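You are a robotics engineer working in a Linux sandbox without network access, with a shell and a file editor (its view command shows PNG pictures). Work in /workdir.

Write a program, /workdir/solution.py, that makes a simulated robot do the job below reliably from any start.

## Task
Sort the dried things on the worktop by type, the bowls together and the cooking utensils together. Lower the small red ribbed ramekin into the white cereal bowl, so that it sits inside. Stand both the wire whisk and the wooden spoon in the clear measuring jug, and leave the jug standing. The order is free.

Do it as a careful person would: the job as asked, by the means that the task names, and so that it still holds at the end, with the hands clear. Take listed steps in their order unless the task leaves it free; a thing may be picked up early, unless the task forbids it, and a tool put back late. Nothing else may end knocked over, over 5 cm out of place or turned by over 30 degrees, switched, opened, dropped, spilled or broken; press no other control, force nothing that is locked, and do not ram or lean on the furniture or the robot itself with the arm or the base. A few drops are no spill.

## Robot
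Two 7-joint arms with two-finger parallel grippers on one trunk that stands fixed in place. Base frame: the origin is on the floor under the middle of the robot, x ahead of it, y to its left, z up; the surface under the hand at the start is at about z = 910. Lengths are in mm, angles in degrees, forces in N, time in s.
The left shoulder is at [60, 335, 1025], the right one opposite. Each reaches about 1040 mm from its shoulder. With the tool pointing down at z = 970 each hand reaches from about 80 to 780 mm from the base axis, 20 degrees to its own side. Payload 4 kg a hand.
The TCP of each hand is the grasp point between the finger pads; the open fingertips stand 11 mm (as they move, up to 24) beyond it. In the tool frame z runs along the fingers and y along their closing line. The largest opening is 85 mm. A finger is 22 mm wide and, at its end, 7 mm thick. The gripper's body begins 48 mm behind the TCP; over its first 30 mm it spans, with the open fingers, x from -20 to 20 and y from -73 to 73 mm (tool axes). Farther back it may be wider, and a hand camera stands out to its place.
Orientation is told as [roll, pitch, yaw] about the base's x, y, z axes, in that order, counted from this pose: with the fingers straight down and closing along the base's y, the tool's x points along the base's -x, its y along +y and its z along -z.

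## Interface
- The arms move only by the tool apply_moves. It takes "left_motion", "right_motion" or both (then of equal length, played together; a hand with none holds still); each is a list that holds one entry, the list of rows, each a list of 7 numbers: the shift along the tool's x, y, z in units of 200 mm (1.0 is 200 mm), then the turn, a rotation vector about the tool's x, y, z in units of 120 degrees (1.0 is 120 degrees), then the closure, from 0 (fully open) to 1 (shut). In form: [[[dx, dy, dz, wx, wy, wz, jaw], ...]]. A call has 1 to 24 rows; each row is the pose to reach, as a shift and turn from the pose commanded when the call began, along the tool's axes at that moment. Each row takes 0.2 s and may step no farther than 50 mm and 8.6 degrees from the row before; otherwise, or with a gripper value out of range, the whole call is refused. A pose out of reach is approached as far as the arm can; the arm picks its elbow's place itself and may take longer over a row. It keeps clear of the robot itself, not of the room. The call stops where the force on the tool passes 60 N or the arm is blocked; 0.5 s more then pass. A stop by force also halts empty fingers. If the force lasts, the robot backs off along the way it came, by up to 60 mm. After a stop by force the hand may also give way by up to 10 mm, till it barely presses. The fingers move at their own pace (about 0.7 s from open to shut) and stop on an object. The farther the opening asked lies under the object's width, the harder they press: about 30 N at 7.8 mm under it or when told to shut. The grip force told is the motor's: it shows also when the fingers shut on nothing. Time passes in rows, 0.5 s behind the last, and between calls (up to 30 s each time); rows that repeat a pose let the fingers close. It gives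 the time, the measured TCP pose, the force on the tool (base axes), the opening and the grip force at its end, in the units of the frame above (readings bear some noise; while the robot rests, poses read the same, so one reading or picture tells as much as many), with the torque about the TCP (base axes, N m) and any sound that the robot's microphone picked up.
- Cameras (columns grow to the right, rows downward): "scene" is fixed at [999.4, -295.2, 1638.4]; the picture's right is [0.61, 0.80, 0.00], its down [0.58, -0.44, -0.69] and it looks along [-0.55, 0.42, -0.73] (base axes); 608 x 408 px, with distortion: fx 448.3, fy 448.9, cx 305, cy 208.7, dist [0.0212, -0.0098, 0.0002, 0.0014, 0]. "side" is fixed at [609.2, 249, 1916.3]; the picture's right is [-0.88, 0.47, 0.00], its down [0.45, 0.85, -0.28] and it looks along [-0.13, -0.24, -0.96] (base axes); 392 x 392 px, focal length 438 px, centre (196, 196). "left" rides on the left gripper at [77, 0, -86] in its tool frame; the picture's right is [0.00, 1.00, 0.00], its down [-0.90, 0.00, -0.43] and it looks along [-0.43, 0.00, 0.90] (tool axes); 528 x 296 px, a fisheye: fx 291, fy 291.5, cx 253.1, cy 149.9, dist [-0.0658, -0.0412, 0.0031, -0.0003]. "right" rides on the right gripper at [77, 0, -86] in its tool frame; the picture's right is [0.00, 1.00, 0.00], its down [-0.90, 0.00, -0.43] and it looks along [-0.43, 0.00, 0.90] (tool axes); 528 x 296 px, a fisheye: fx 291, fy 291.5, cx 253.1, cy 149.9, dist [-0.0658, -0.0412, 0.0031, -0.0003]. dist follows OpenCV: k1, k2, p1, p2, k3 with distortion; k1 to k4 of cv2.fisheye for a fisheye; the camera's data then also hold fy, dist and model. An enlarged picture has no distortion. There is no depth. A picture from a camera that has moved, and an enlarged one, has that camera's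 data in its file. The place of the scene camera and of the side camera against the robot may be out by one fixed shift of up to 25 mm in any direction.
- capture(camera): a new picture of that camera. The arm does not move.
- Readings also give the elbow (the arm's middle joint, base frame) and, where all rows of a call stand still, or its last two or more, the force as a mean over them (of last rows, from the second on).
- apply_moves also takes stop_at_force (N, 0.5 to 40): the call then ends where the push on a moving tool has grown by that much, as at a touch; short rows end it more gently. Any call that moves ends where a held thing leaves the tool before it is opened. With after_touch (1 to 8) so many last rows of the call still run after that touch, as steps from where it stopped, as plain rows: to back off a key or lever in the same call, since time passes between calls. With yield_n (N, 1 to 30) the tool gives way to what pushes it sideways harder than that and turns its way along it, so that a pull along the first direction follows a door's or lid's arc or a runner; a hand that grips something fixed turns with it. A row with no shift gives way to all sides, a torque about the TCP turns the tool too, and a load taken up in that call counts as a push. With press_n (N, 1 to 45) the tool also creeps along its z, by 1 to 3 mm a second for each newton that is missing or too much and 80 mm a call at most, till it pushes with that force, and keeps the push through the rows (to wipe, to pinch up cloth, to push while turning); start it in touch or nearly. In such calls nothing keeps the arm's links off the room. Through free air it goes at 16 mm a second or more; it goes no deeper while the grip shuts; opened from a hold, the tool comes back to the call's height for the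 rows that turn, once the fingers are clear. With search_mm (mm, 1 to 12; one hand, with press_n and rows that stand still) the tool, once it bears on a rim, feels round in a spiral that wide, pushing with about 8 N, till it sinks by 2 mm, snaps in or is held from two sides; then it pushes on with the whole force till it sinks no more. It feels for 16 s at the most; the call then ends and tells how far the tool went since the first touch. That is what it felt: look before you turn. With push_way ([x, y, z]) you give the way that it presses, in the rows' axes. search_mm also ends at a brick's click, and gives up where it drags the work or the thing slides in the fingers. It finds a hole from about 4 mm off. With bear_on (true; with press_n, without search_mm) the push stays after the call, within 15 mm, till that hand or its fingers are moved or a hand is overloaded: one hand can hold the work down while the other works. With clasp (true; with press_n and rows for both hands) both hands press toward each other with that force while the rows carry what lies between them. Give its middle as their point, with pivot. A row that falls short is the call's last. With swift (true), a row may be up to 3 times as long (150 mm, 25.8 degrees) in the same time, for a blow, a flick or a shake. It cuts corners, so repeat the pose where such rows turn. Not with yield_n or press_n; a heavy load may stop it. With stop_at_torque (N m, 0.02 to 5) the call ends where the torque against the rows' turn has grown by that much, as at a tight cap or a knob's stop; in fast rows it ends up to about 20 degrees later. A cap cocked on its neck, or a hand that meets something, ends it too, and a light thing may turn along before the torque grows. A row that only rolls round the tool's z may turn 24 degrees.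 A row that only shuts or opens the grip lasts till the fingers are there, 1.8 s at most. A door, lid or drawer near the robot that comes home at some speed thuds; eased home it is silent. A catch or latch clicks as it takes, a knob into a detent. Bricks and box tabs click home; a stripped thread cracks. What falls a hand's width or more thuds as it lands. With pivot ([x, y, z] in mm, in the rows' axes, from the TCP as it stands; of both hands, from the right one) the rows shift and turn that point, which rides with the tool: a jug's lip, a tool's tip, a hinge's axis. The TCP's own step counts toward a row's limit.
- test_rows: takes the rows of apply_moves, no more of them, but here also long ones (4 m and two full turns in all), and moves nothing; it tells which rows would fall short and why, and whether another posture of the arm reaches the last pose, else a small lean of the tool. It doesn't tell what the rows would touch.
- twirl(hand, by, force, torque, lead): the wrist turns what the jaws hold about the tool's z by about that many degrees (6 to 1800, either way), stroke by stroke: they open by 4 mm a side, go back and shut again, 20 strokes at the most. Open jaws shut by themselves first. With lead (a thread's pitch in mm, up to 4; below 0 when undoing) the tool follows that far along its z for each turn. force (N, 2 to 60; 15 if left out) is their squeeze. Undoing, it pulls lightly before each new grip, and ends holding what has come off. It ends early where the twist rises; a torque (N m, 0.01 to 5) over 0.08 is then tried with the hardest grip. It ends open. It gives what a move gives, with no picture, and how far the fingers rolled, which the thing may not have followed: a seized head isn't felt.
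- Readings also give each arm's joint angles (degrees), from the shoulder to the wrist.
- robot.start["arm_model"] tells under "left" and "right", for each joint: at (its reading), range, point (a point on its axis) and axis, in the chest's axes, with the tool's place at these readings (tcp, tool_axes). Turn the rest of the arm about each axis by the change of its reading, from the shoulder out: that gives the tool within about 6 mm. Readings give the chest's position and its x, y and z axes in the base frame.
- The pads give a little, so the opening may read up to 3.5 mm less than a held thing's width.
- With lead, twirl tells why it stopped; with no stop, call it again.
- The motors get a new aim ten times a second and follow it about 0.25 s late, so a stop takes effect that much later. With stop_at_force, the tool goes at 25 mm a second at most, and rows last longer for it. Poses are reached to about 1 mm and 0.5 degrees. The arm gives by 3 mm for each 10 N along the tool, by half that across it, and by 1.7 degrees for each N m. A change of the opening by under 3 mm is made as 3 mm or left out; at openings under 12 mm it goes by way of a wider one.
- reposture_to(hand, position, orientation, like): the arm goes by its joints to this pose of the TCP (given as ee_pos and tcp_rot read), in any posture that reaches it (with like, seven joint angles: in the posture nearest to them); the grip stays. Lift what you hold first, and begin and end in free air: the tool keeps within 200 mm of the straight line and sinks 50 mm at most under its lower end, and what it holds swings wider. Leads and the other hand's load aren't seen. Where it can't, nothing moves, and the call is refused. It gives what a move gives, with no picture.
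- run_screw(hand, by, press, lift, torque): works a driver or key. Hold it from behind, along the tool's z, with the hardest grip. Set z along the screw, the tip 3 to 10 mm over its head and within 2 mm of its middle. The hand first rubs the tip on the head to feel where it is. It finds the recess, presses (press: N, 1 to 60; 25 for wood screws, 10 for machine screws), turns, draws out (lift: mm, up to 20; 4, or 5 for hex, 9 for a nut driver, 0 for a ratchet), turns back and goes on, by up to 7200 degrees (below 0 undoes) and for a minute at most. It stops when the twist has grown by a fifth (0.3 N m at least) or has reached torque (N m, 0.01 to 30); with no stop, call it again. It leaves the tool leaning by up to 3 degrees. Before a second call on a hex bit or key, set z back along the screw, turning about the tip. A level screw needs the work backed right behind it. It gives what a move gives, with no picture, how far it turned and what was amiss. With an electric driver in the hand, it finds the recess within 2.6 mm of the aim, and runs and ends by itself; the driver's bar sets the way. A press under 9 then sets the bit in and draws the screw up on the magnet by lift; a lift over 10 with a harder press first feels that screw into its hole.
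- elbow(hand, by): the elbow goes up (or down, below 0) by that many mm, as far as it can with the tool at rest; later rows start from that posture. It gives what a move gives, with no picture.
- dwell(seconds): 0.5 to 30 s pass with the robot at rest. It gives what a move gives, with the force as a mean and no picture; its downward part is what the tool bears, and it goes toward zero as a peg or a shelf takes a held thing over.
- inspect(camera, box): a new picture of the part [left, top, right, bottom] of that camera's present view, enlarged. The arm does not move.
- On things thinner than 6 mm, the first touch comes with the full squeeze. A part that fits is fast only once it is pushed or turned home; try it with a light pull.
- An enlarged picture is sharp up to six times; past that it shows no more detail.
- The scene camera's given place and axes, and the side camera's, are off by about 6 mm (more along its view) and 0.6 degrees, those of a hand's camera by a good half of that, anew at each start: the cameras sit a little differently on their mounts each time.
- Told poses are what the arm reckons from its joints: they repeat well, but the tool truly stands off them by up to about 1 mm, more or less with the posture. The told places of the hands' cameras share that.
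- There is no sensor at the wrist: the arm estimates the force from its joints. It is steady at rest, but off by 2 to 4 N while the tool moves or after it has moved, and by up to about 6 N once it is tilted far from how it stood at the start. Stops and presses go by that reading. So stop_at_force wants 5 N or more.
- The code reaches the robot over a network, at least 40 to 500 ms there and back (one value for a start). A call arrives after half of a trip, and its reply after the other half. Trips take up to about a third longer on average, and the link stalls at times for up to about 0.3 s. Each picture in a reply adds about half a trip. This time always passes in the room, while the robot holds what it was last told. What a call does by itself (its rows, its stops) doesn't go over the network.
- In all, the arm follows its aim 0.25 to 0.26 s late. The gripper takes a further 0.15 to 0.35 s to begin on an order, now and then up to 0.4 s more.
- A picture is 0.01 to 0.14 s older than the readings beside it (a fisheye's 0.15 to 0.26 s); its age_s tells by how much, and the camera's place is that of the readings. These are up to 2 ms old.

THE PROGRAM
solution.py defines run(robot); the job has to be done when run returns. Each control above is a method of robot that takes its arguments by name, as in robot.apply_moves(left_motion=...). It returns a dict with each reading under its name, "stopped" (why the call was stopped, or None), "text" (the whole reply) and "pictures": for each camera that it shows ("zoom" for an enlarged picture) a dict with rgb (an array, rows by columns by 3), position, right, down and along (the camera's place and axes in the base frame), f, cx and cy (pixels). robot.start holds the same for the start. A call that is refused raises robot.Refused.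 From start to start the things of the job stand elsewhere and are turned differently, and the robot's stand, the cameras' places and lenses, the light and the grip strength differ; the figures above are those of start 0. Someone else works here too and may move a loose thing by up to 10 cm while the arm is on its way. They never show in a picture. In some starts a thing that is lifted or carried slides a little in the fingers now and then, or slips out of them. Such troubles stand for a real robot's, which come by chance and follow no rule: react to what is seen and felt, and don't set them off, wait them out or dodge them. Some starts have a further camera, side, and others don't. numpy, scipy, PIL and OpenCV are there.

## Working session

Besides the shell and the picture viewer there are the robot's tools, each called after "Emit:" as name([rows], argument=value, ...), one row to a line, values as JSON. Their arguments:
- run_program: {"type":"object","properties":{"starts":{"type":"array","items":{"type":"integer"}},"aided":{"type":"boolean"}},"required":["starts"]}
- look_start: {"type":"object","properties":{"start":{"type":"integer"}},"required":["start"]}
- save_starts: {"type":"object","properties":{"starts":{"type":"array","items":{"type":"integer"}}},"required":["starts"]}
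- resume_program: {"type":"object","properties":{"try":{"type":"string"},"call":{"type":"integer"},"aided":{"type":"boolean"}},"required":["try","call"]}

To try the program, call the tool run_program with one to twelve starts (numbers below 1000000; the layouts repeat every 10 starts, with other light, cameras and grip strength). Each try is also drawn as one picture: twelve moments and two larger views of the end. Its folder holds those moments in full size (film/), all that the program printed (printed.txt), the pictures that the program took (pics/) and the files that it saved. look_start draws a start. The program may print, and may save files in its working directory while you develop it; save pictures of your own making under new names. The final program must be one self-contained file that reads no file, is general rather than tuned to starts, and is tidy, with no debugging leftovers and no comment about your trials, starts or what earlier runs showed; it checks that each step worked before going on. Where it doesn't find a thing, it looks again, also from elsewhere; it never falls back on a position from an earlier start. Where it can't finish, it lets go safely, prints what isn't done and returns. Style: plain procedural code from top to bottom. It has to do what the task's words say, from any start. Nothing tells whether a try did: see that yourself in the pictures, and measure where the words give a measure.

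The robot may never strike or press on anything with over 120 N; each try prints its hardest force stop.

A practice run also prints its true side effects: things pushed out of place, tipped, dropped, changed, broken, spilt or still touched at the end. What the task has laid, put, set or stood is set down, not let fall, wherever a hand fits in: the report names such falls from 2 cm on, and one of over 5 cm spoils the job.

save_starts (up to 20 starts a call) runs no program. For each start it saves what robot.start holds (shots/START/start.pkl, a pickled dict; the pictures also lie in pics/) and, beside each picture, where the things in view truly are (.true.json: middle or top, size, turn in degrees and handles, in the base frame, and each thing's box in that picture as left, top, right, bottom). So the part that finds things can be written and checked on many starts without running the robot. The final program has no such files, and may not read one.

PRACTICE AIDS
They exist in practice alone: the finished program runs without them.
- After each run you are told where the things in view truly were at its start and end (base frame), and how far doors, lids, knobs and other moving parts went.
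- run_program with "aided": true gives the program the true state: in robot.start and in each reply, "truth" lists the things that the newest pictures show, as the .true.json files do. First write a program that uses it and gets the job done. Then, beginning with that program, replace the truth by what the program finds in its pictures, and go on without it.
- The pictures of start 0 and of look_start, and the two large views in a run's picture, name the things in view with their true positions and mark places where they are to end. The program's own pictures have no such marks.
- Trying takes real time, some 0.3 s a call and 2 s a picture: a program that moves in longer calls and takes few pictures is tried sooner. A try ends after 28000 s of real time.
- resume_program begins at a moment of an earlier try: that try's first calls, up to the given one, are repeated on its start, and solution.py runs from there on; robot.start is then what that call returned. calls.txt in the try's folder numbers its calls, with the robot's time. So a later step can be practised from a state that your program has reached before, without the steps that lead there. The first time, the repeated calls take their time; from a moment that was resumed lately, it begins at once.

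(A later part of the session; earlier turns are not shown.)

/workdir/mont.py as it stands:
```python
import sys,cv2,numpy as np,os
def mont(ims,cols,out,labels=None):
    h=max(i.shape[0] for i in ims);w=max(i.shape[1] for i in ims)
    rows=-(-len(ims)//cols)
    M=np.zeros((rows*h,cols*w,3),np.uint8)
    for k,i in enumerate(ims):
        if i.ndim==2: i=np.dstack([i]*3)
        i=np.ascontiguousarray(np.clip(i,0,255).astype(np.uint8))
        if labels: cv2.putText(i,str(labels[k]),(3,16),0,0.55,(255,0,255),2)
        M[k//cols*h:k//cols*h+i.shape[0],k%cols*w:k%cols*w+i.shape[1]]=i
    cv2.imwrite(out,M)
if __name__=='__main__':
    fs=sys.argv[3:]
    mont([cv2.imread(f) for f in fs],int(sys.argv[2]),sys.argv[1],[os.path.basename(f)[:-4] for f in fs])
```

View /workdir/tmp/m0.png

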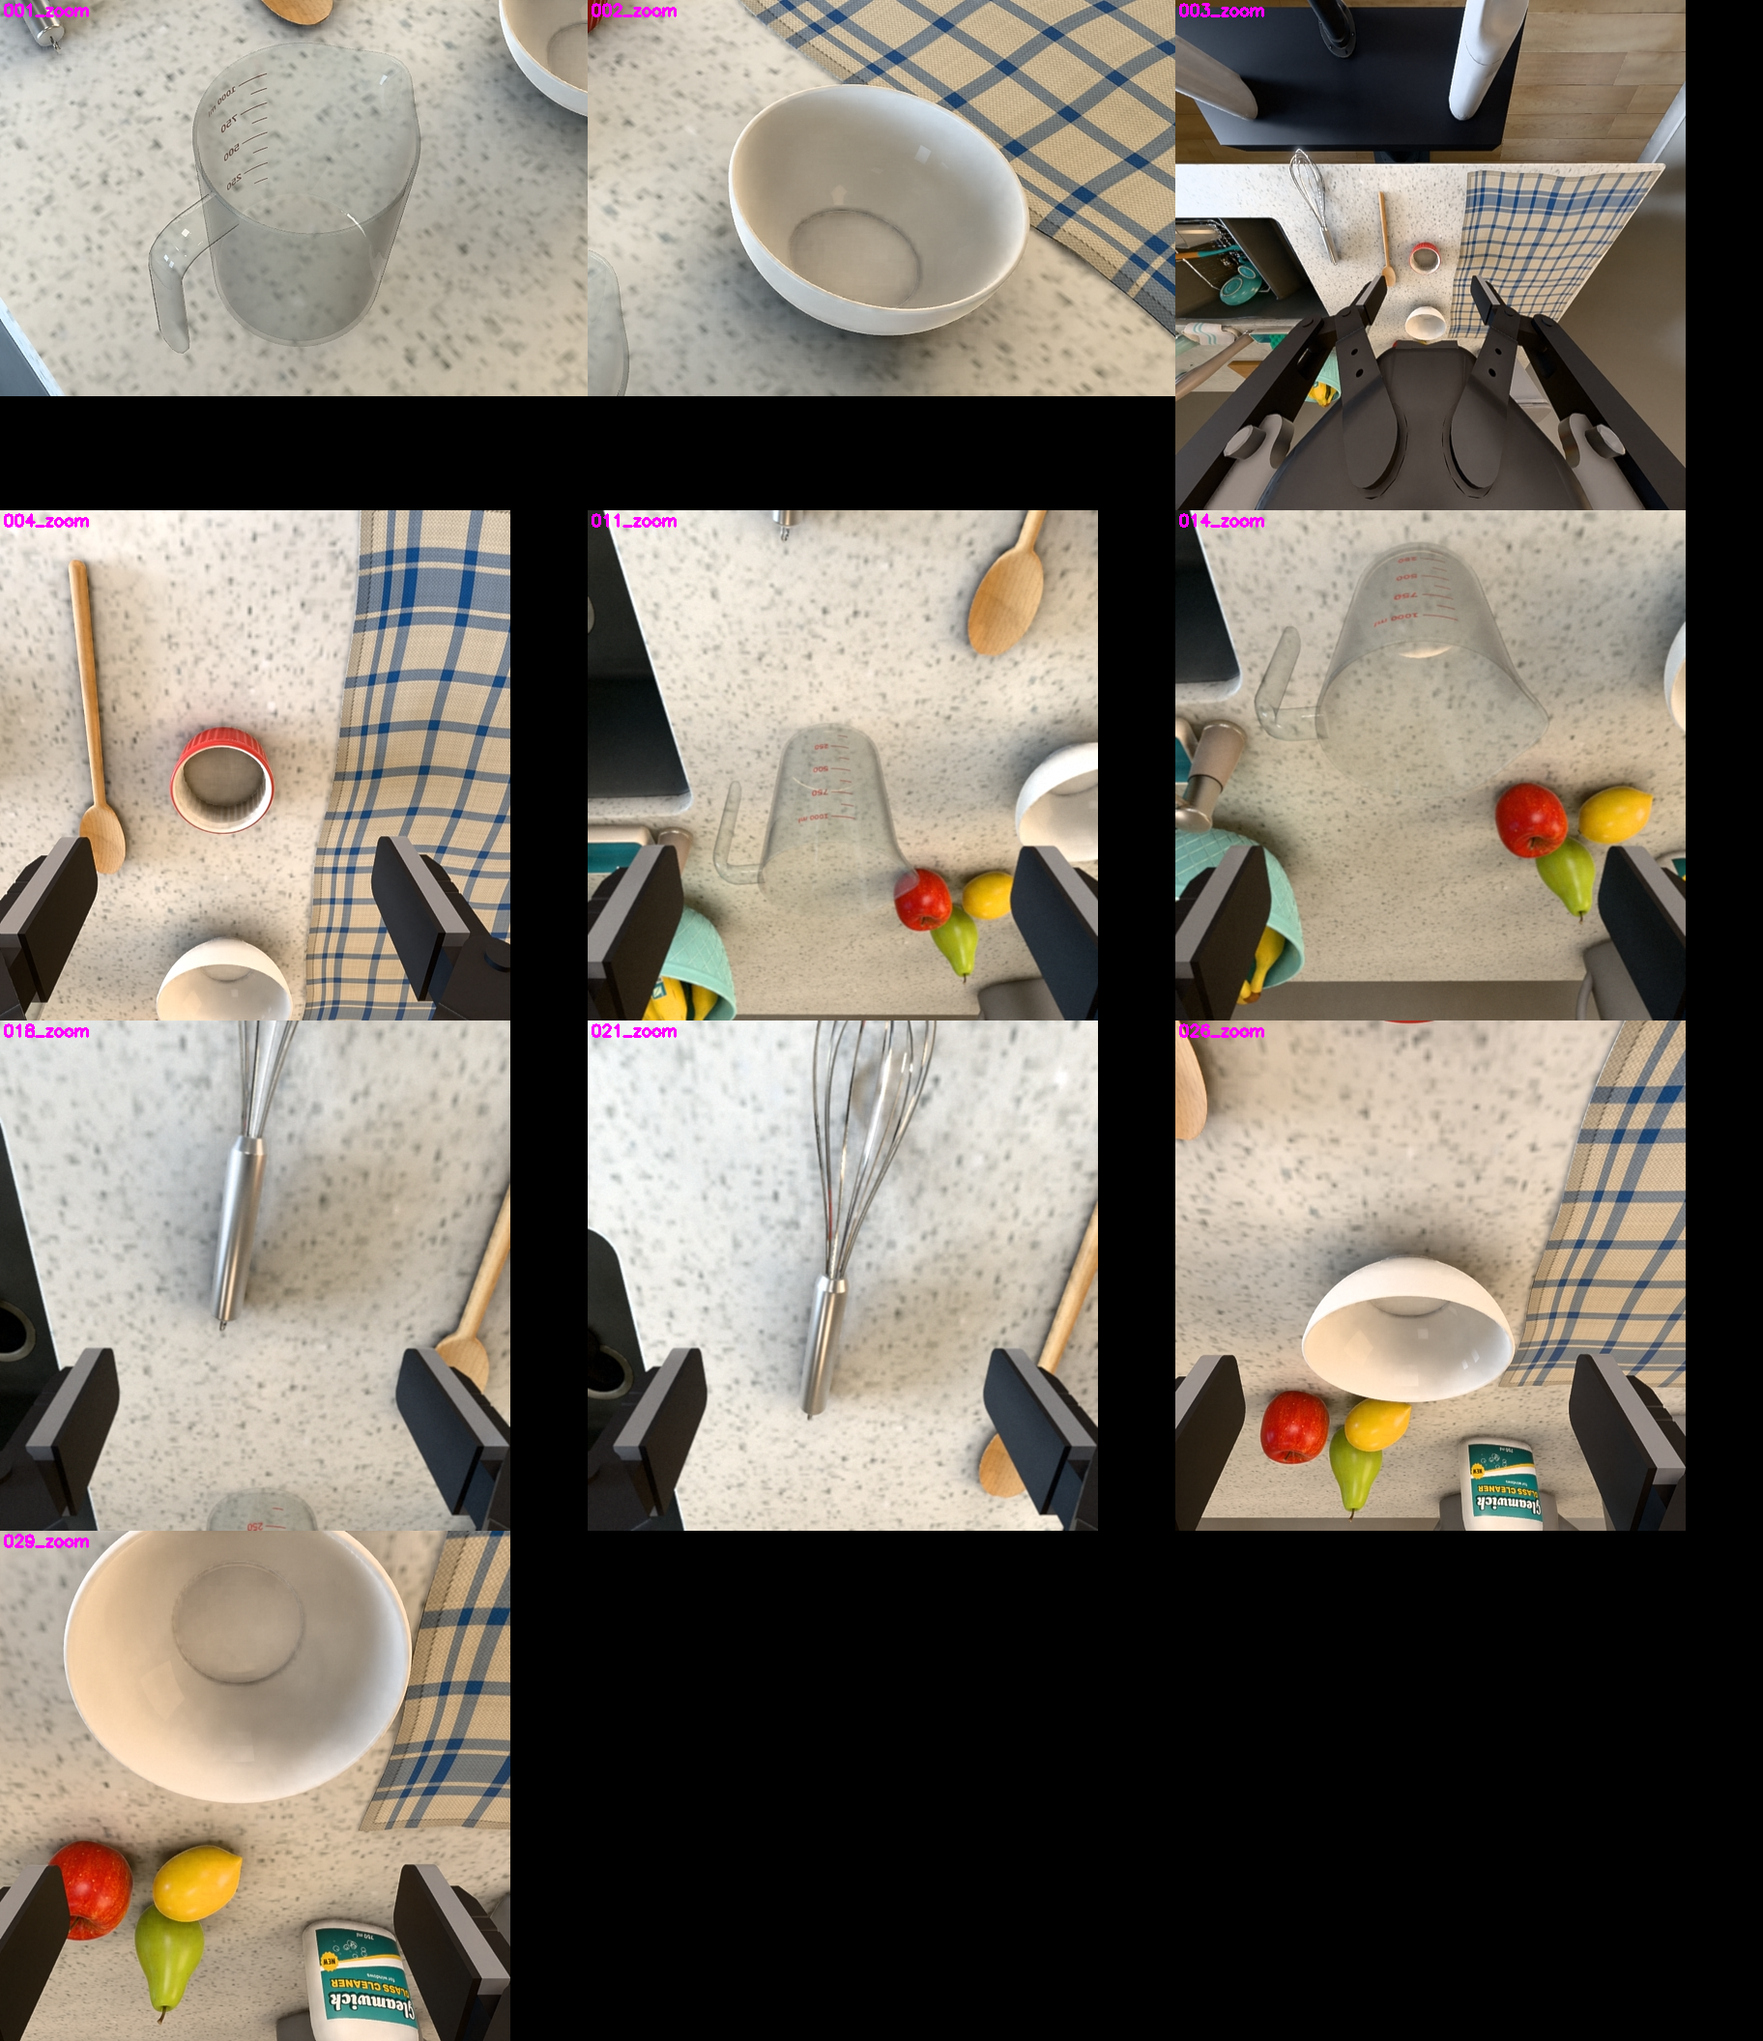

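View /workdir/tmp/m1.png

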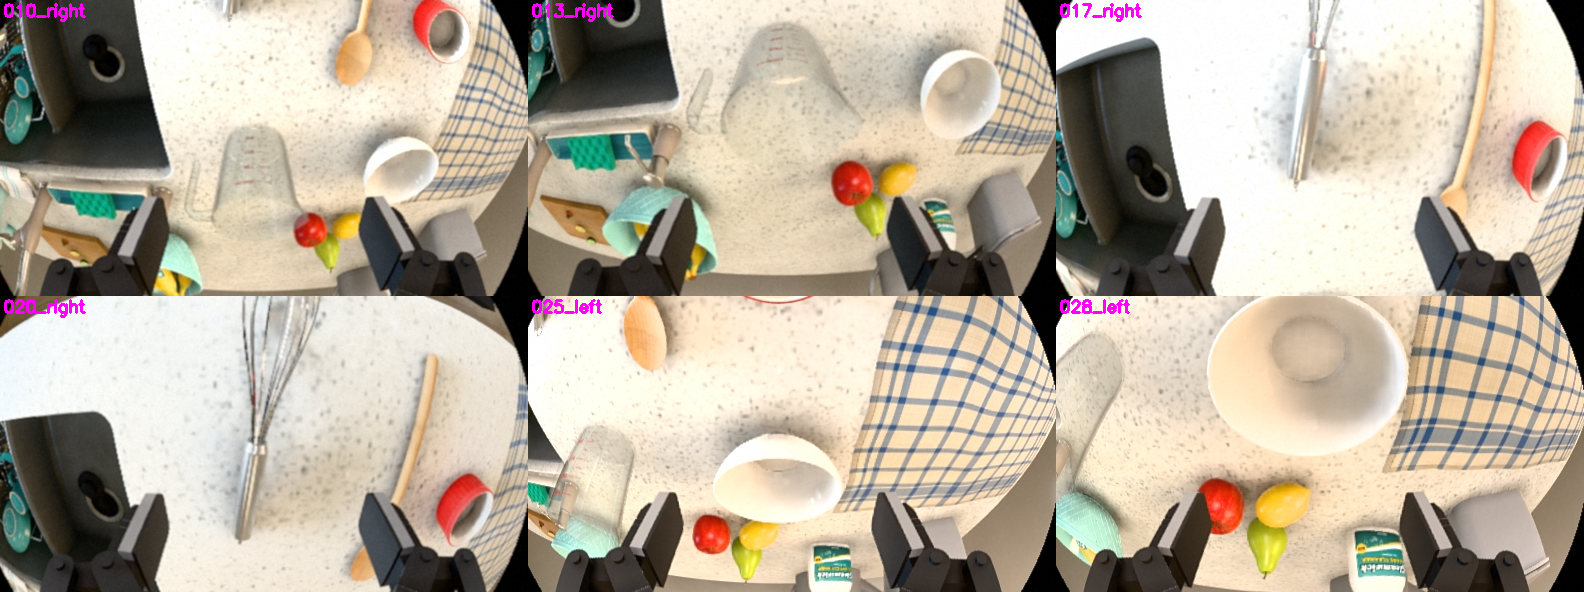

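```bash
cd /workdir; cat > vis0.py <<'EOF'
import numpy as np, cv2, pickle
from mont import mont
def project(p, X):
    d = X - p['position']
    z = d @ p['along']
    return np.stack([p['cx'] + p['f'] * (d @ p['right']) / z, p['cy'] + p['f'] * (d @ p['down']) / z], -1)
def rect(p, c, ex, ey, ur, vr, s):
    u, v = np.meshgrid(np.arange(*ur, s), np.arange(*vr, s))
    uv = project(p, np.array(c) + u[..., None] * np.array(ex) + v[..., None] * np.array(ey)).astype(np.float32)
    return cv2.remap(p['rgb'], uv[..., 0], uv[..., 1], cv2.INTER_CUBIC)
def circ(im, p, c, r, z, col, k=1):
    a = np.linspace(0, 2*np.pi, 60)
    for q in project(p, np.stack([c[0]+r*np.cos(a), c[1]+r*np.sin(a), z+0*a], -1)):
        cv2.circle(im, (int((q[0]+.5)*k), int((q[1]+.5)*k)), 1, col, -1)
EOF
python3 -c "
from vis0 import *
P=pickle.load(open('runs/002_start0/P.pkl','rb'))
ims=[]
def grid(im):
    for x in range(0,im.shape[1],40): cv2.line(im,(x,0),(x,12 if x%200!=40 else 30),(0,0,255),1)
    for y in range(0,im.shape[0],40): cv2.line(im,(0,y),(15,y),(0,0,255),1)
    return im
a=np.radians(-4);ims.append(grid(rect(P[3],[457,94,918],[np.cos(a),np.sin(a),0],[-np.sin(a),np.cos(a),0],(-160,160),(-40,40),.25)))
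a=np.radians(172)
for k in (9,11): ims.append(grid(rect(P[k],[375,-59,930],[np.cos(a),np.sin(a),0.07],[-np.sin(a),np.cos(a),0],(-160,160),(-40,40),.25)))
mont([i[...,::-1] for i in ims],1,'tmp/m0.png')
ims=[]
for k in (0,5,7):
    im=cv2.resize(P[k]['rgb'],None,fx=1.5,fy=1.5)
    circ(im,P[k],(737,-44),60,1055,(255,0,0),1.5);circ(im,P[k],(737,-44),44,910,(0,0,255),1.5);ims.append(im)
for k in (1,13,15):
    im=cv2.resize(P[k]['rgb'],None,fx=1.5,fy=1.5)
    circ(im,P[k],(747,211),75,978,(255,0,0),1.5);circ(im,P[k],(747,211),30,921,(0,0,255),1.5);circ(im,P[k],(747,211),64,944,(0,255,0),1.5);ims.append(im)
mont([i[...,::-1] for i in ims],3,'tmp/m1.png')
"
```

```text
(no output)
```

View /workdir/tmp/m0.png

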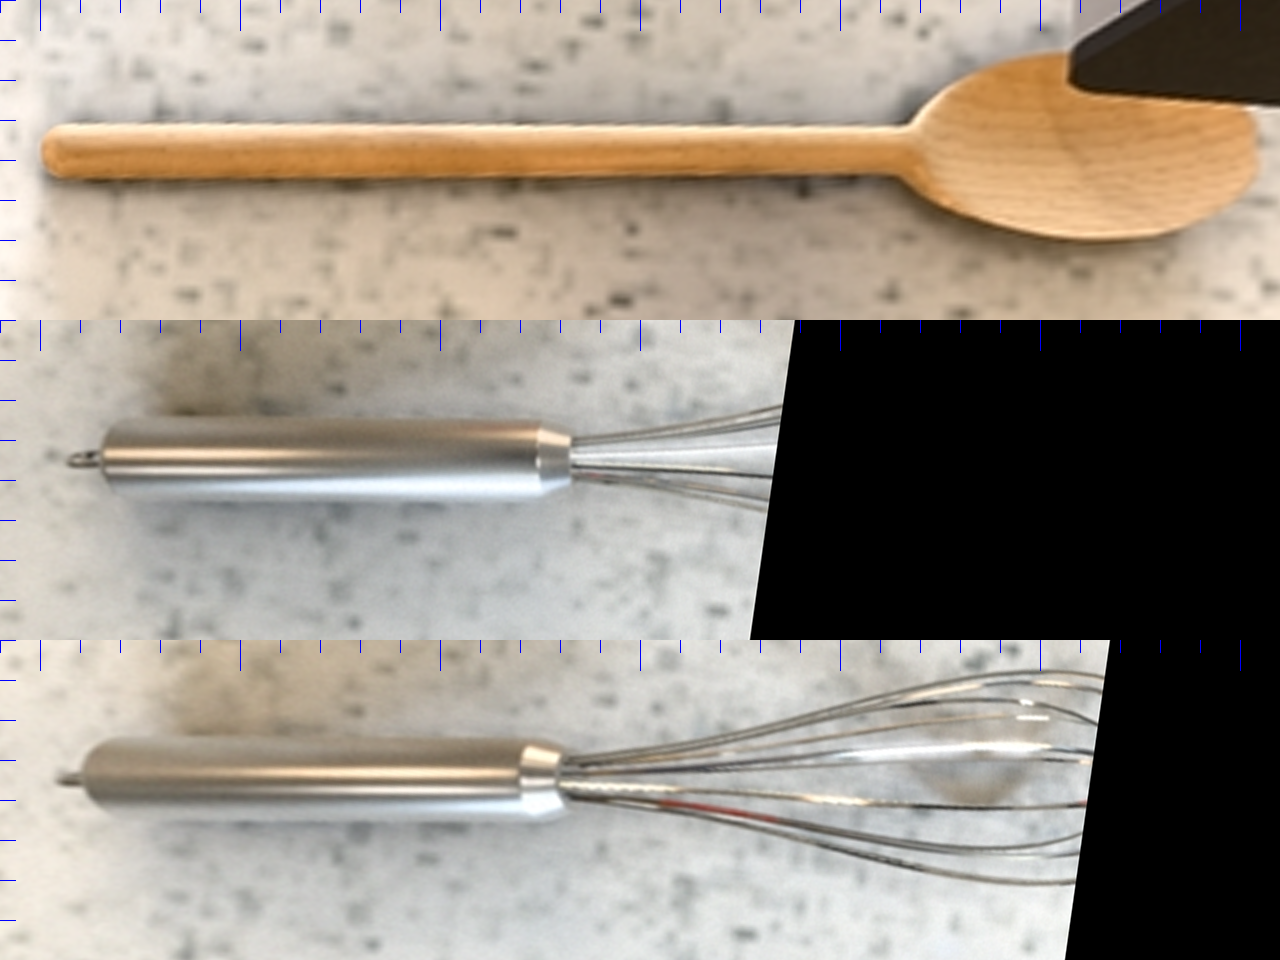

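View /workdir/tmp/m1.png

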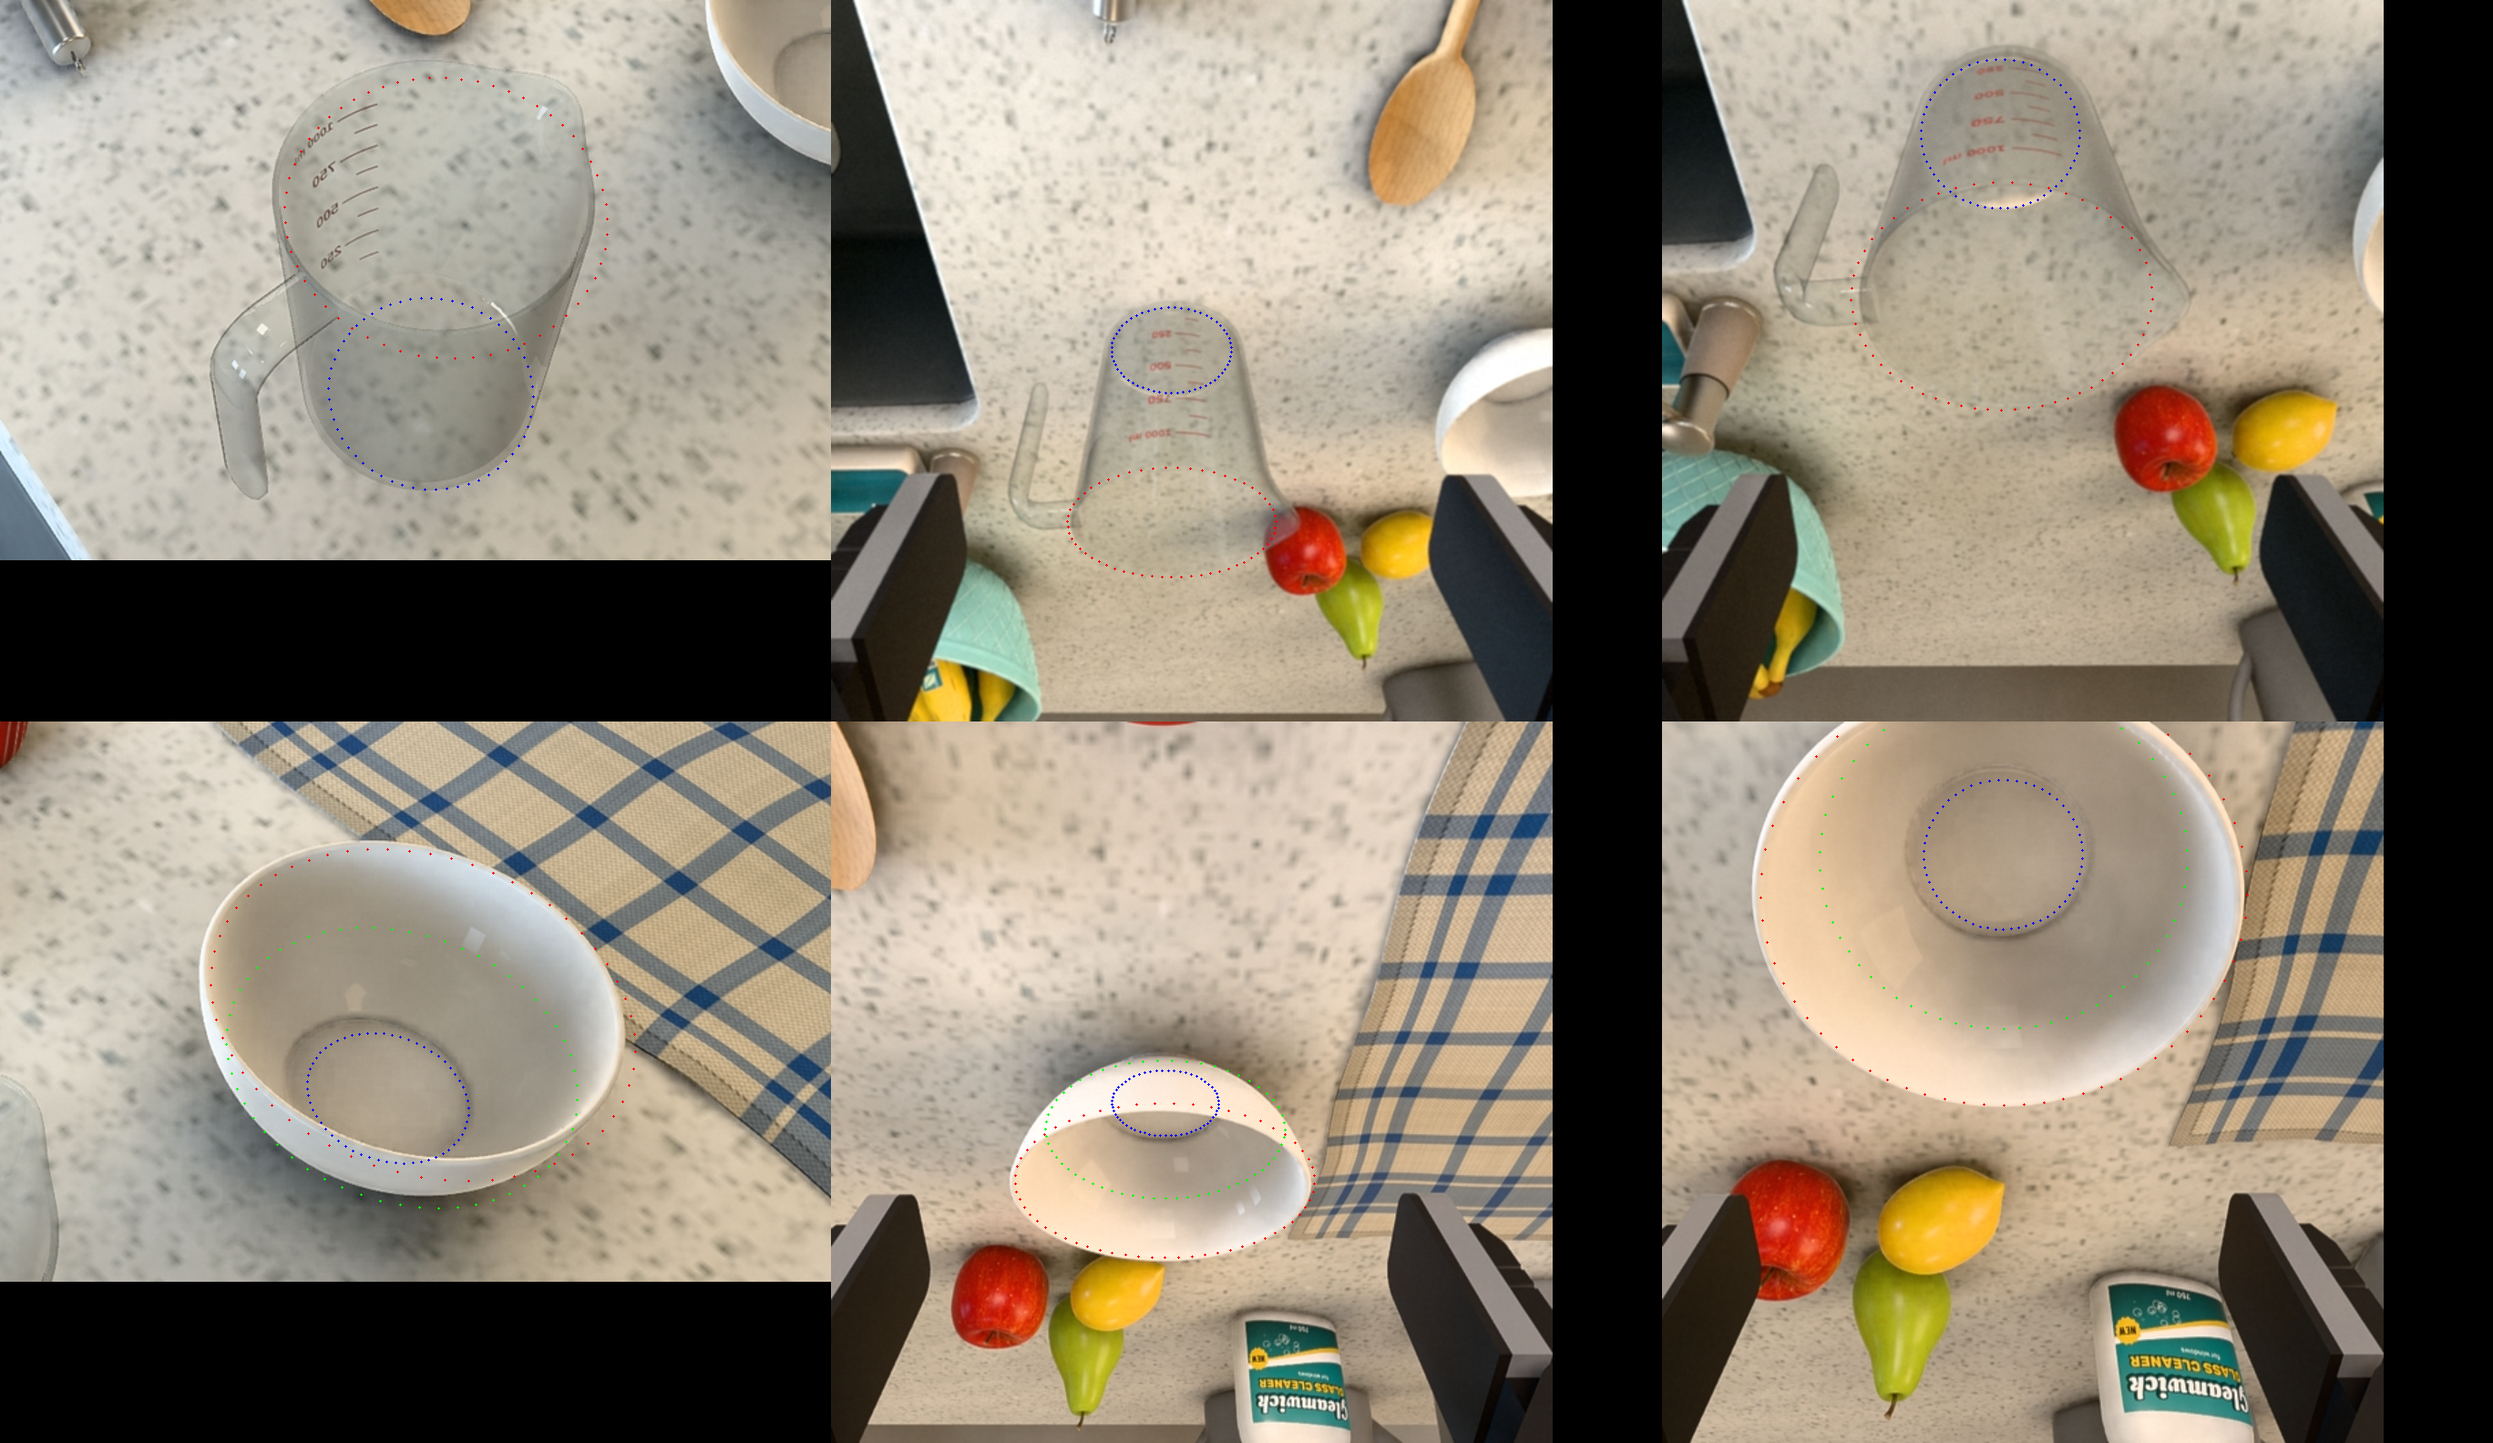

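```bash
cd /workdir; cat > aided1.py <<'EOF'
import numpy as np, cv2, pickle, time
from scipy.spatial.transform import Rotation as Rot
TOP = 910.0
UP = np.array([0, 0, 1.0])
SHOULDER = {'left': np.array([60, 335, 1025.0]), 'right': np.array([60, -335, 1025.0])}
SIDE = {'left': 1, 'right': -1}
OTHER = {'left': 'right', 'right': 'left'}
S = {}
JAW = {'left': 0.0, 'right': 0.0}
def note(r):
    S.update(r)
    return r
def unit(v): return np.asarray(v, float) / np.linalg.norm(v)
def flat(a): return np.array([np.cos(np.radians(a)), np.sin(np.radians(a)), 0])
def heading(v): return np.degrees(np.arctan2(v[1], v[0]))
def turn(axis, a): return Rot.from_rotvec(unit(axis) * a, degrees=True).as_matrix()
def wrap(a): return (a + 180) % 360 - 180
def pose(hand):
    return np.array(S[hand+'_ee_pos'], float), Rot.from_euler('xyz', S[hand+'_tcp_rot'], degrees=True).as_matrix() @ np.diag([-1.0, 1, -1])
def frame(z, x):
    z = unit(z); y = unit(np.cross(z, x))
    return np.column_stack([np.cross(y, z), y, z])
def swing(a, b):
    return Rot.align_vectors([b], [a])[0].as_matrix()
def neutral(hand, p, z):
    return swing(-UP, z) @ frame(-UP, flat(heading(p - SHOULDER[hand])))
def roll_of(hand, p, R):
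    M = neutral(hand, p, R[:, 2]).T @ R
    return heading(M[:, 0])
def path(hand, way, step=45, deg=8):
    p0, R0 = pose(hand)
    a0 = roll_of(hand, p0, R0)
    q7 = SIDE[hand] * S[hand + '_joint angles'][6]
    if abs(a0) > 120 and abs(q7) > 120: a0 = q7 + wrap(a0 - q7)
    out = []
    for p1, R1 in way:
        a1 = roll_of(hand, p1, R1)
        if abs(wrap(a1 - a0)) < 40 and abs(a0 + wrap(a1 - a0)) < 200: a1 = a0 + wrap(a1 - a0)
        rv = Rot.from_matrix(swing(R0[:, 2], R1[:, 2])).as_rotvec()
        def at(t):
            p = p0 + (p1 - p0) * t
            return p, neutral(hand, p, Rot.from_rotvec(rv * t).apply(R0[:, 2])) @ turn(UP, a0 + (a1 - a0) * t)
        fine = [at(t) for t in np.linspace(0, 1, 13)]
        n = max(max(np.linalg.norm(b[0] - a[0]) / step, np.degrees(Rot.from_matrix(a[1].T @ b[1]).magnitude()) / deg) for a, b in zip(fine, fine[1:]))
        n = max(1, int(np.ceil(12 * n)))
        out += [at(k / n) for k in range(1, n + 1)]
        p0, R0, a0 = p1, R1, a1
    return out
def rows(hand, pts):
    p0, R0 = pose(hand)
    return {hand + '_motion': [[[*map(float, R0.T @ (p - p0) / 200), *map(float, Rot.from_matrix(R0.T @ R).as_rotvec(degrees=True) / 120), JAW[hand]] for p, R in pts]]}
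def reach(robot, hand, way):
    pts = path(hand, way, 2000, 60)
    t = robot.test_rows(**rows(hand, pts))['text']
    if 'short' in t: print('   test', len(pts), t)
    return 'short' not in t
def move(robot, hand, way, step=45, deg=7.5, **kw):
    pts = path(hand, way, step, deg)
    while pts:
        n = int(np.ceil(len(pts) / np.ceil(len(pts) / 22)))
        part, pts = pts[:n], pts[n:]
        try:
            r = note(robot.apply_moves(**rows(hand, part), **kw))
        except robot.Refused as e:
            print('REFUSED', e); return 'refused'
        if r['stopped']:
            print(hand, 'stopped', r['stopped'], pose(hand)[0], r[hand + '_force'], 't', r['time']); return r['stopped']
    p, R = pose(hand)
    print(hand, 'at', p, 'err', np.round(p - way[-1][0], 1), round(np.degrees(Rot.from_matrix(R.T @ way[-1][1]).magnitude()), 1), r[hand + '_joint angles'], 'elbow', r[hand+'_elbow'], 'op', r[hand+'_opening'], 'F', r[hand+'_force'], 't', r['time'], [k for k in r if 'sound' in k or 'hear' in k or 'micro' in k])
def grip(robot, hand, opening):
    JAW[hand] = float(np.clip(1 - opening / 85, 0, 1))
    r = note(robot.apply_moves(**{hand + '_motion': [[[0, 0, 0, 0, 0, 0, JAW[hand]]]]}))
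    print(hand, 'opening', r[hand + '_opening'], 'force', r[hand + '_grip_force'], r[hand+'_force'])
PICS = []
T = {}
def truth(r):
    for t in r['truth']:
        T[t['name'] + ('' if 'centre' in t else ' top')] = t
def snap(robot, cam, box=None, tag=''):
    r = robot.inspect(camera=cam, box=box) if box else robot.capture(camera=cam)
    truth(r)
    p = list(r['pictures'].values())[0]
    PICS.append(dict(p, tag=tag, cam=cam, truth=dict(T), state={k: v for k, v in S.items() if k not in ('pictures', 'truth', 'text', 'arm_model')}))
def where(robot, name, fresh=True):
    if fresh: snap(robot, 'scene')
    t = T[name]
    print('   TRUE', name, t.get('centre', t.get('top')), t.get('yaw'), t.get('tilt'), t.get('foot_top_z'), t.get('handles'))
    return t
HALF = {'whisk': 144.5, 'wooden spoon': 149.5}
def stick(t):
    c = np.array(t['centre']); h = np.array(t['handles'][0])
    d = unit(c - h)
    if t['name'] == 'whisk':
        if t['tilt'] < 3: d = unit(flat(t['yaw']) + 0.075 * UP)
        return h + d * 224, d
    if t['tilt'] < 3: d = flat(t['yaw'])
    return h + d * 209, d
def park(robot, hand):
    p, R = pose(hand)
    goal = np.array([330, SIDE[hand] * 430, 1250.0])
    move(robot, hand, [(goal, neutral(hand, goal, -UP))])
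def ramekin(robot):
    hand = 'left'
    c = np.array(where(robot, 'ramekin')['centre']); b = np.array(where(robot, 'cereal bowl', False)['centre'])
    c[2] = b[2] = TOP
    azb = heading(b - SHOULDER[hand])
    def hold(c, az, tilt, z):
        R = frame(flat(az) * np.sin(np.radians(tilt)) - UP * np.cos(np.radians(tilt)), flat(az))
        return c + flat(az + 90) * 42 + UP * z - R[:, 2] * 24 + UP * 5 * np.sin(np.radians(tilt)), R
    for tilt, az in [(t, a) for t in (10, 20, 30, 40) for a in (azb, azb - 60, azb + 60, azb - 110)]:
        way = [hold(c, az, tilt, 140), hold(c, az, tilt, 28), hold(c, az, tilt, 120), hold(b, azb, tilt, 130), hold(b, azb, tilt, 35)]
        if np.linalg.norm(way[3][0] - 310 * way[3][1][:, 2] - SHOULDER[hand]) > 715: continue
        if reach(robot, hand, way): break
    print('tilt', tilt, 'az', az - azb)
    JAW[hand] = 1 - 40 / 85
    move(robot, hand, way[:1])
    c2 = np.array(where(robot, 'ramekin')['centre']); c[:2] = c2[:2]
    move(robot, hand, [hold(c, az, tilt, 70)])
    c2 = np.array(where(robot, 'ramekin')['centre']); c[:2] = c2[:2]
    move(robot, hand, [hold(c, az, tilt, 70)])
    move(robot, hand, [hold(c, az, tilt, 28)], stop_at_force=10)
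    grip(robot, hand, 0)
    move(robot, hand, [hold(c, az, tilt, 120)], step=25)
    where(robot, 'ramekin')
    move(robot, hand, [hold(b, azb, tilt, 120)])
    c2 = np.array(where(robot, 'ramekin')['centre']); b2 = np.array(where(robot, 'cereal bowl', False)['centre'])
    snap(robot, hand, [100, 0, 410, 296], 'carry')
    p, R = pose(hand)
    p = p + (b2 - c2) * [1, 1, 0]
    move(robot, hand, [(p, R), (p - UP * 50, R)], step=25)
    move(robot, hand, [(p - UP * 95, R)], step=10, stop_at_force=6)
    where(robot, 'ramekin')
    snap(robot, 'scene', [int(v) for v in np.array(next(t for t in [T['cereal bowl']])['box']) + [-30, -50, 30, 10]] if 'box' in T['cereal bowl'] else None)
    grip(robot, hand, 16)
    p, R = pose(hand)
    move(robot, hand, [(p + UP * 40, R), (p + UP * 160, R)], step=20)
    where(robot, 'ramekin'); where(robot, 'cereal bowl', False)
    JAW[hand] = 0
    park(robot, hand)
def utensil(robot, name):
    hand = 'right'
    L = 222
    alpha = 12 if name == 'whisk' else 0
    def take(lift):
        tip, d = stick(T[name])
        g = tip - d * L
        h = unit(d * [1, 1, 0])
        R = frame(-UP * np.cos(np.radians(alpha)) + h * np.sin(np.radians(alpha)), -h)
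        low = np.array([g[0], g[1], TOP + 1.5 + 24 * np.cos(np.radians(alpha)) + 11 * np.sin(np.radians(alpha))])
        low -= h * (low[2] - g[2]) * np.tan(np.radians(alpha))
        return low + UP * lift, R
    where(robot, name)
    JAW[hand] = 1 - 50 / 85
    reach(robot, hand, [take(200), take(0)])
    move(robot, hand, [take(220)])
    where(robot, name)
    move(robot, hand, [take(45)])
    where(robot, name)
    move(robot, hand, [take(45)])
    move(robot, hand, [take(20)])
    move(robot, hand, [take(0)], step=10, stop_at_force=10)
    grip(robot, hand, 0)
    p, R = pose(hand)
    def inhand():
        tip, d = stick(where(robot, name))
        p, R = pose(hand)
        print('   in hand', np.round(R.T @ (tip - p), 1), np.round(R.T @ d, 3))
        return R.T @ (tip - p), R.T @ d
    tip, d = inhand()
    move(robot, hand, [(p + UP * 30, R), (p + UP * 200, R)], step=30)
    tip, d = inhand()
    j = np.array(T['measuring jug top']['top'])
    az = heading(j - SHOULDER[hand])
    def stand(out, z, lean):
        u = UP * np.cos(np.radians(lean)) + flat(az) * np.sin(np.radians(lean))
        R = frame(-u, flat(az + 90)) @ frame(d, [0, -1, 0]).T
        if (R[:, 2] @ flat(az)) < 0: R = frame(-u, flat(az + 90)) @ frame(d, [0, 1, 0]).T
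        return j + flat(az) * out + UP * z - R @ tip, R
    mid = (p + j) / 2; mid[2] = 1170
    mid = SHOULDER[hand] + unit((mid - SHOULDER[hand]) * [1, 1, 0]) * 520; mid[2] = 1170
    way = [(mid, neutral(hand, mid, -UP)), stand(-130, 180, 0)]
    reach(robot, hand, way + [stand(0, 170, 0), stand(0, 0, 0)])
    move(robot, hand, way[:1]); inhand()
    move(robot, hand, way[1:])
    tip, d = inhand()
    j = np.array(where(robot, 'measuring jug top', False)['top'])
    out, lean = (22, 11.5) if name != 'whisk' else (-10, -11)
    move(robot, hand, [stand(0, 170, 0)])
    tip, d = inhand()
    j = np.array(where(robot, 'measuring jug top', False)['top'])
    move(robot, hand, [stand(out * .5, 160, 0), stand(out, 40, 0)], step=25)
    move(robot, hand, [stand(out, -12, 0)], step=10, stop_at_force=6)
    tip, d = inhand()
    z = (pose(hand)[0] + pose(hand)[1] @ tip - j)[2]
    print('touch at', z)
    move(robot, hand, [stand(out, z + 4, 0), stand(out, z + 4, lean)], deg=4)
    where(robot, name)
    grip(robot, hand, 50)
    where(robot, name)
    p, R = pose(hand)
    move(robot, hand, [(p - flat(az) * 70, R), (p - flat(az) * 160 + UP * 60, R)], step=25)
    where(robot, name); where(robot, 'measuring jug top', False)
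    p, R = pose(hand)
    q = SHOULDER[hand] + flat(az) * 450 + UP * 200
    move(robot, hand, [(q, neutral(hand, q, -UP))])
def run(robot):
    note(robot.start); truth(robot.start)
    ramekin(robot)
    utensil(robot, 'wooden spoon')
    utensil(robot, 'whisk')
    for n in ('wooden spoon', 'whisk', 'ramekin'): where(robot, n, n == 'wooden spoon')
EOF
cp aided1.py solution.py
```

```text
(no output)
```

Emit:
run_program(starts=[0], aided=true)

```text
start 0: the program ran to its end; ended at 99 s after 84 calls; force stops 0; side effects: none; picture: runs/003_start0/film.png
truly, at the start (base frame, mm): ramekin middle [486.0, 213.0, 933.0], turned -26.0 degrees; cereal bowl middle [747.0, 211.0, 944.0], turned -73.0 degrees; whisk middle [375.0, -59.0, 937.0], turned 172.0 degrees; measuring jug top [737.0, -44.0, 914.0], turned -86.0 degrees; wooden spoon middle [457.0, 94.0, 918.0], turned -4.0 degrees; measuring jug middle [738.0, -59.0, 982.0], turned -86.0 degrees
truly, at the end (base frame, mm): ramekin middle [748.0, 211.0, 949.0], turned -29.0 degrees; cereal bowl middle [747.0, 211.0, 944.0], turned -73.0 degrees; whisk middle [696.0, -58.0, 1036.0], turned 24.0 degrees; measuring jug top [737.0, -43.0, 914.0], turned -88.0 degrees; wooden spoon middle [766.0, -31.0, 1063.0], turned 21.0 degrees; measuring jug middle [738.0, -57.0, 982.0], turned -88.0 degrees; checked tea towel middle [599.0, 546.0, 911.0], its own corners [[264.0, 780.0, 911.0], [268.0, 317.0, 912.0], [930.0, 309.0, 911.0], [925.0, 771.0, 911.0]], 100% lying open
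truly, parts that move: top left unit drawer slides from 0 (shut) to 555 (open) mm: 0 at the start, 0 to 0 on the way, 0 at the end; soap pump slides from 0 (shut) to 13 (open) mm: -0 at the start, -0 to -0 on the way, -0 at the end
d [-223.1    2.5   25.9] [-0.998  0.013  0.057]
right at [ 605.3  -99.  1318.4] err [-0.2  1.2 -0.6] 0.4 [41.2, -3.0, 18.3, 108.4, 3.8, -7.7, -2.2] elbow [49.0, -348.1, 1445.0] op 20.4 F [-1.1, 2.2, 1.0] t 80.7 []
   TRUE whisk [613.0, -99.0, 1237.0] 23.0 94 [1091.0, 1383.0] [[618.0, -95.0, 1318.0]]
   in hand [-222.2    4.    26.9] [-0.998  0.012  0.061]
   TRUE measuring jug top [737.0, -43.0, 914.0] -88.0 None None None
right at [ 725.2  -48.8 1307.4] err [ 0.9 -1.9 -0. ] 0.3 [34.9, 16.1, 16.3, 93.6, 15.0, -16.6, -19.2] elbow [160.0, -266.8, 1428.9] op 20.4 F [-1.8, 0.5, 1.4] t 82.8 []
   TRUE whisk [737.0, -44.0, 1226.0] 31.0 99 [1079.0, 1374.0] [[737.0, -43.0, 1308.0]]
   in hand [-222.3    4.    25.1] [-0.998  0.021  0.054]
   TRUE measuring jug top [737.0, -43.0, 914.0] -88.0 None None None
right at [ 715.9  -52.3 1177.5] err [-0.1  0.5  0.2] 0.2 [37.7, 24.8, 20.7, 109.1, 7.6, -40.3, -15.3] elbow [205.1, -225.0, 1406.0] op 20.4 F [-1.5, -0.7, 1.7] t 85.5 []
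right stopped stopped in row 6 (right hand): the force on the tool changed by as much as was asked; the commanded pose now lies on the row's line, as far along as the tool got [ 715.5  -53.8 1138.7] [-1.4, 0.3, 6.1] t 88.2
   TRUE whisk [727.0, -48.0, 1057.0] 36.0 99 [910.0, 1205.0] [[728.0, -49.0, 1138.0]]
   in hand [-223.7    1.9   23.9] [-0.999  0.006  0.047]
touch at 0.03413333353159942
right at [ 676.3  -67.6 1135.4] err [ 0.2  0.9 -0.6] 0.2 [37.5, 34.2, 20.1, 122.3, 0.8, -73.5, -11.9] elbow [253.1, -190.1, 1370.9] op 20.4 F [-1.6, 0.5, 1.7] t 90.0 []
   TRUE whisk [703.0, -57.0, 1058.0] 26.0 110 [913.0, 1203.0] [[688.0, -62.0, 1138.0]]
right opening 50.0 force 0.0 [-1.3, 0.4, 2.4]
   TRUE whisk [696.0, -58.0, 1036.0] 24.0 123 [899.0, 1173.0] [[665.0, -73.0, 1110.0]]
right at [ 529.2 -131.1 1196.1] err [0.1 0.1 0.3] 0.3 [1.2, 12.0, -24.7, 144.9, -1.9, -74.3, 5.7] elbow [145.1, -334.1, 1436.8] op 50.0 F [-0.4, -0.3, 1.2] t 94.6 []
   TRUE whisk [696.0, -58.0, 1036.0] 24.0 123 [899.0, 1173.0] [[665.0, -73.0, 1110.0]]
   TRUE measuring jug top [737.0, -43.0, 914.0] -88.0 None None None
right at [ 472.7 -155.9 1225.3] err [-0.5  0.9  0.3] 0.6 [40.1, 22.8, 35.1, 47.0, -14.3, 113.1, 10.9] elbow [190.9, -227.9, 1410.9] op 50.0 F [-0.2, 2.4, 2.1] t 99.2 []
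   TRUE wooden spoon [766.0, -31.0, 1063.0] 21.0 95 [913.0, 1213.0] [[763.0, -32.0, 1122.0]]
   TRUE whisk [696.0, -58.0, 1036.0] 24.0 123 [899.0, 1173.0] [[665.0, -73.0, 1110.0]]
   TRUE ramekin [748.0, 211.0, 949.0] -29.0 2 [924.0, 973.0] None
```

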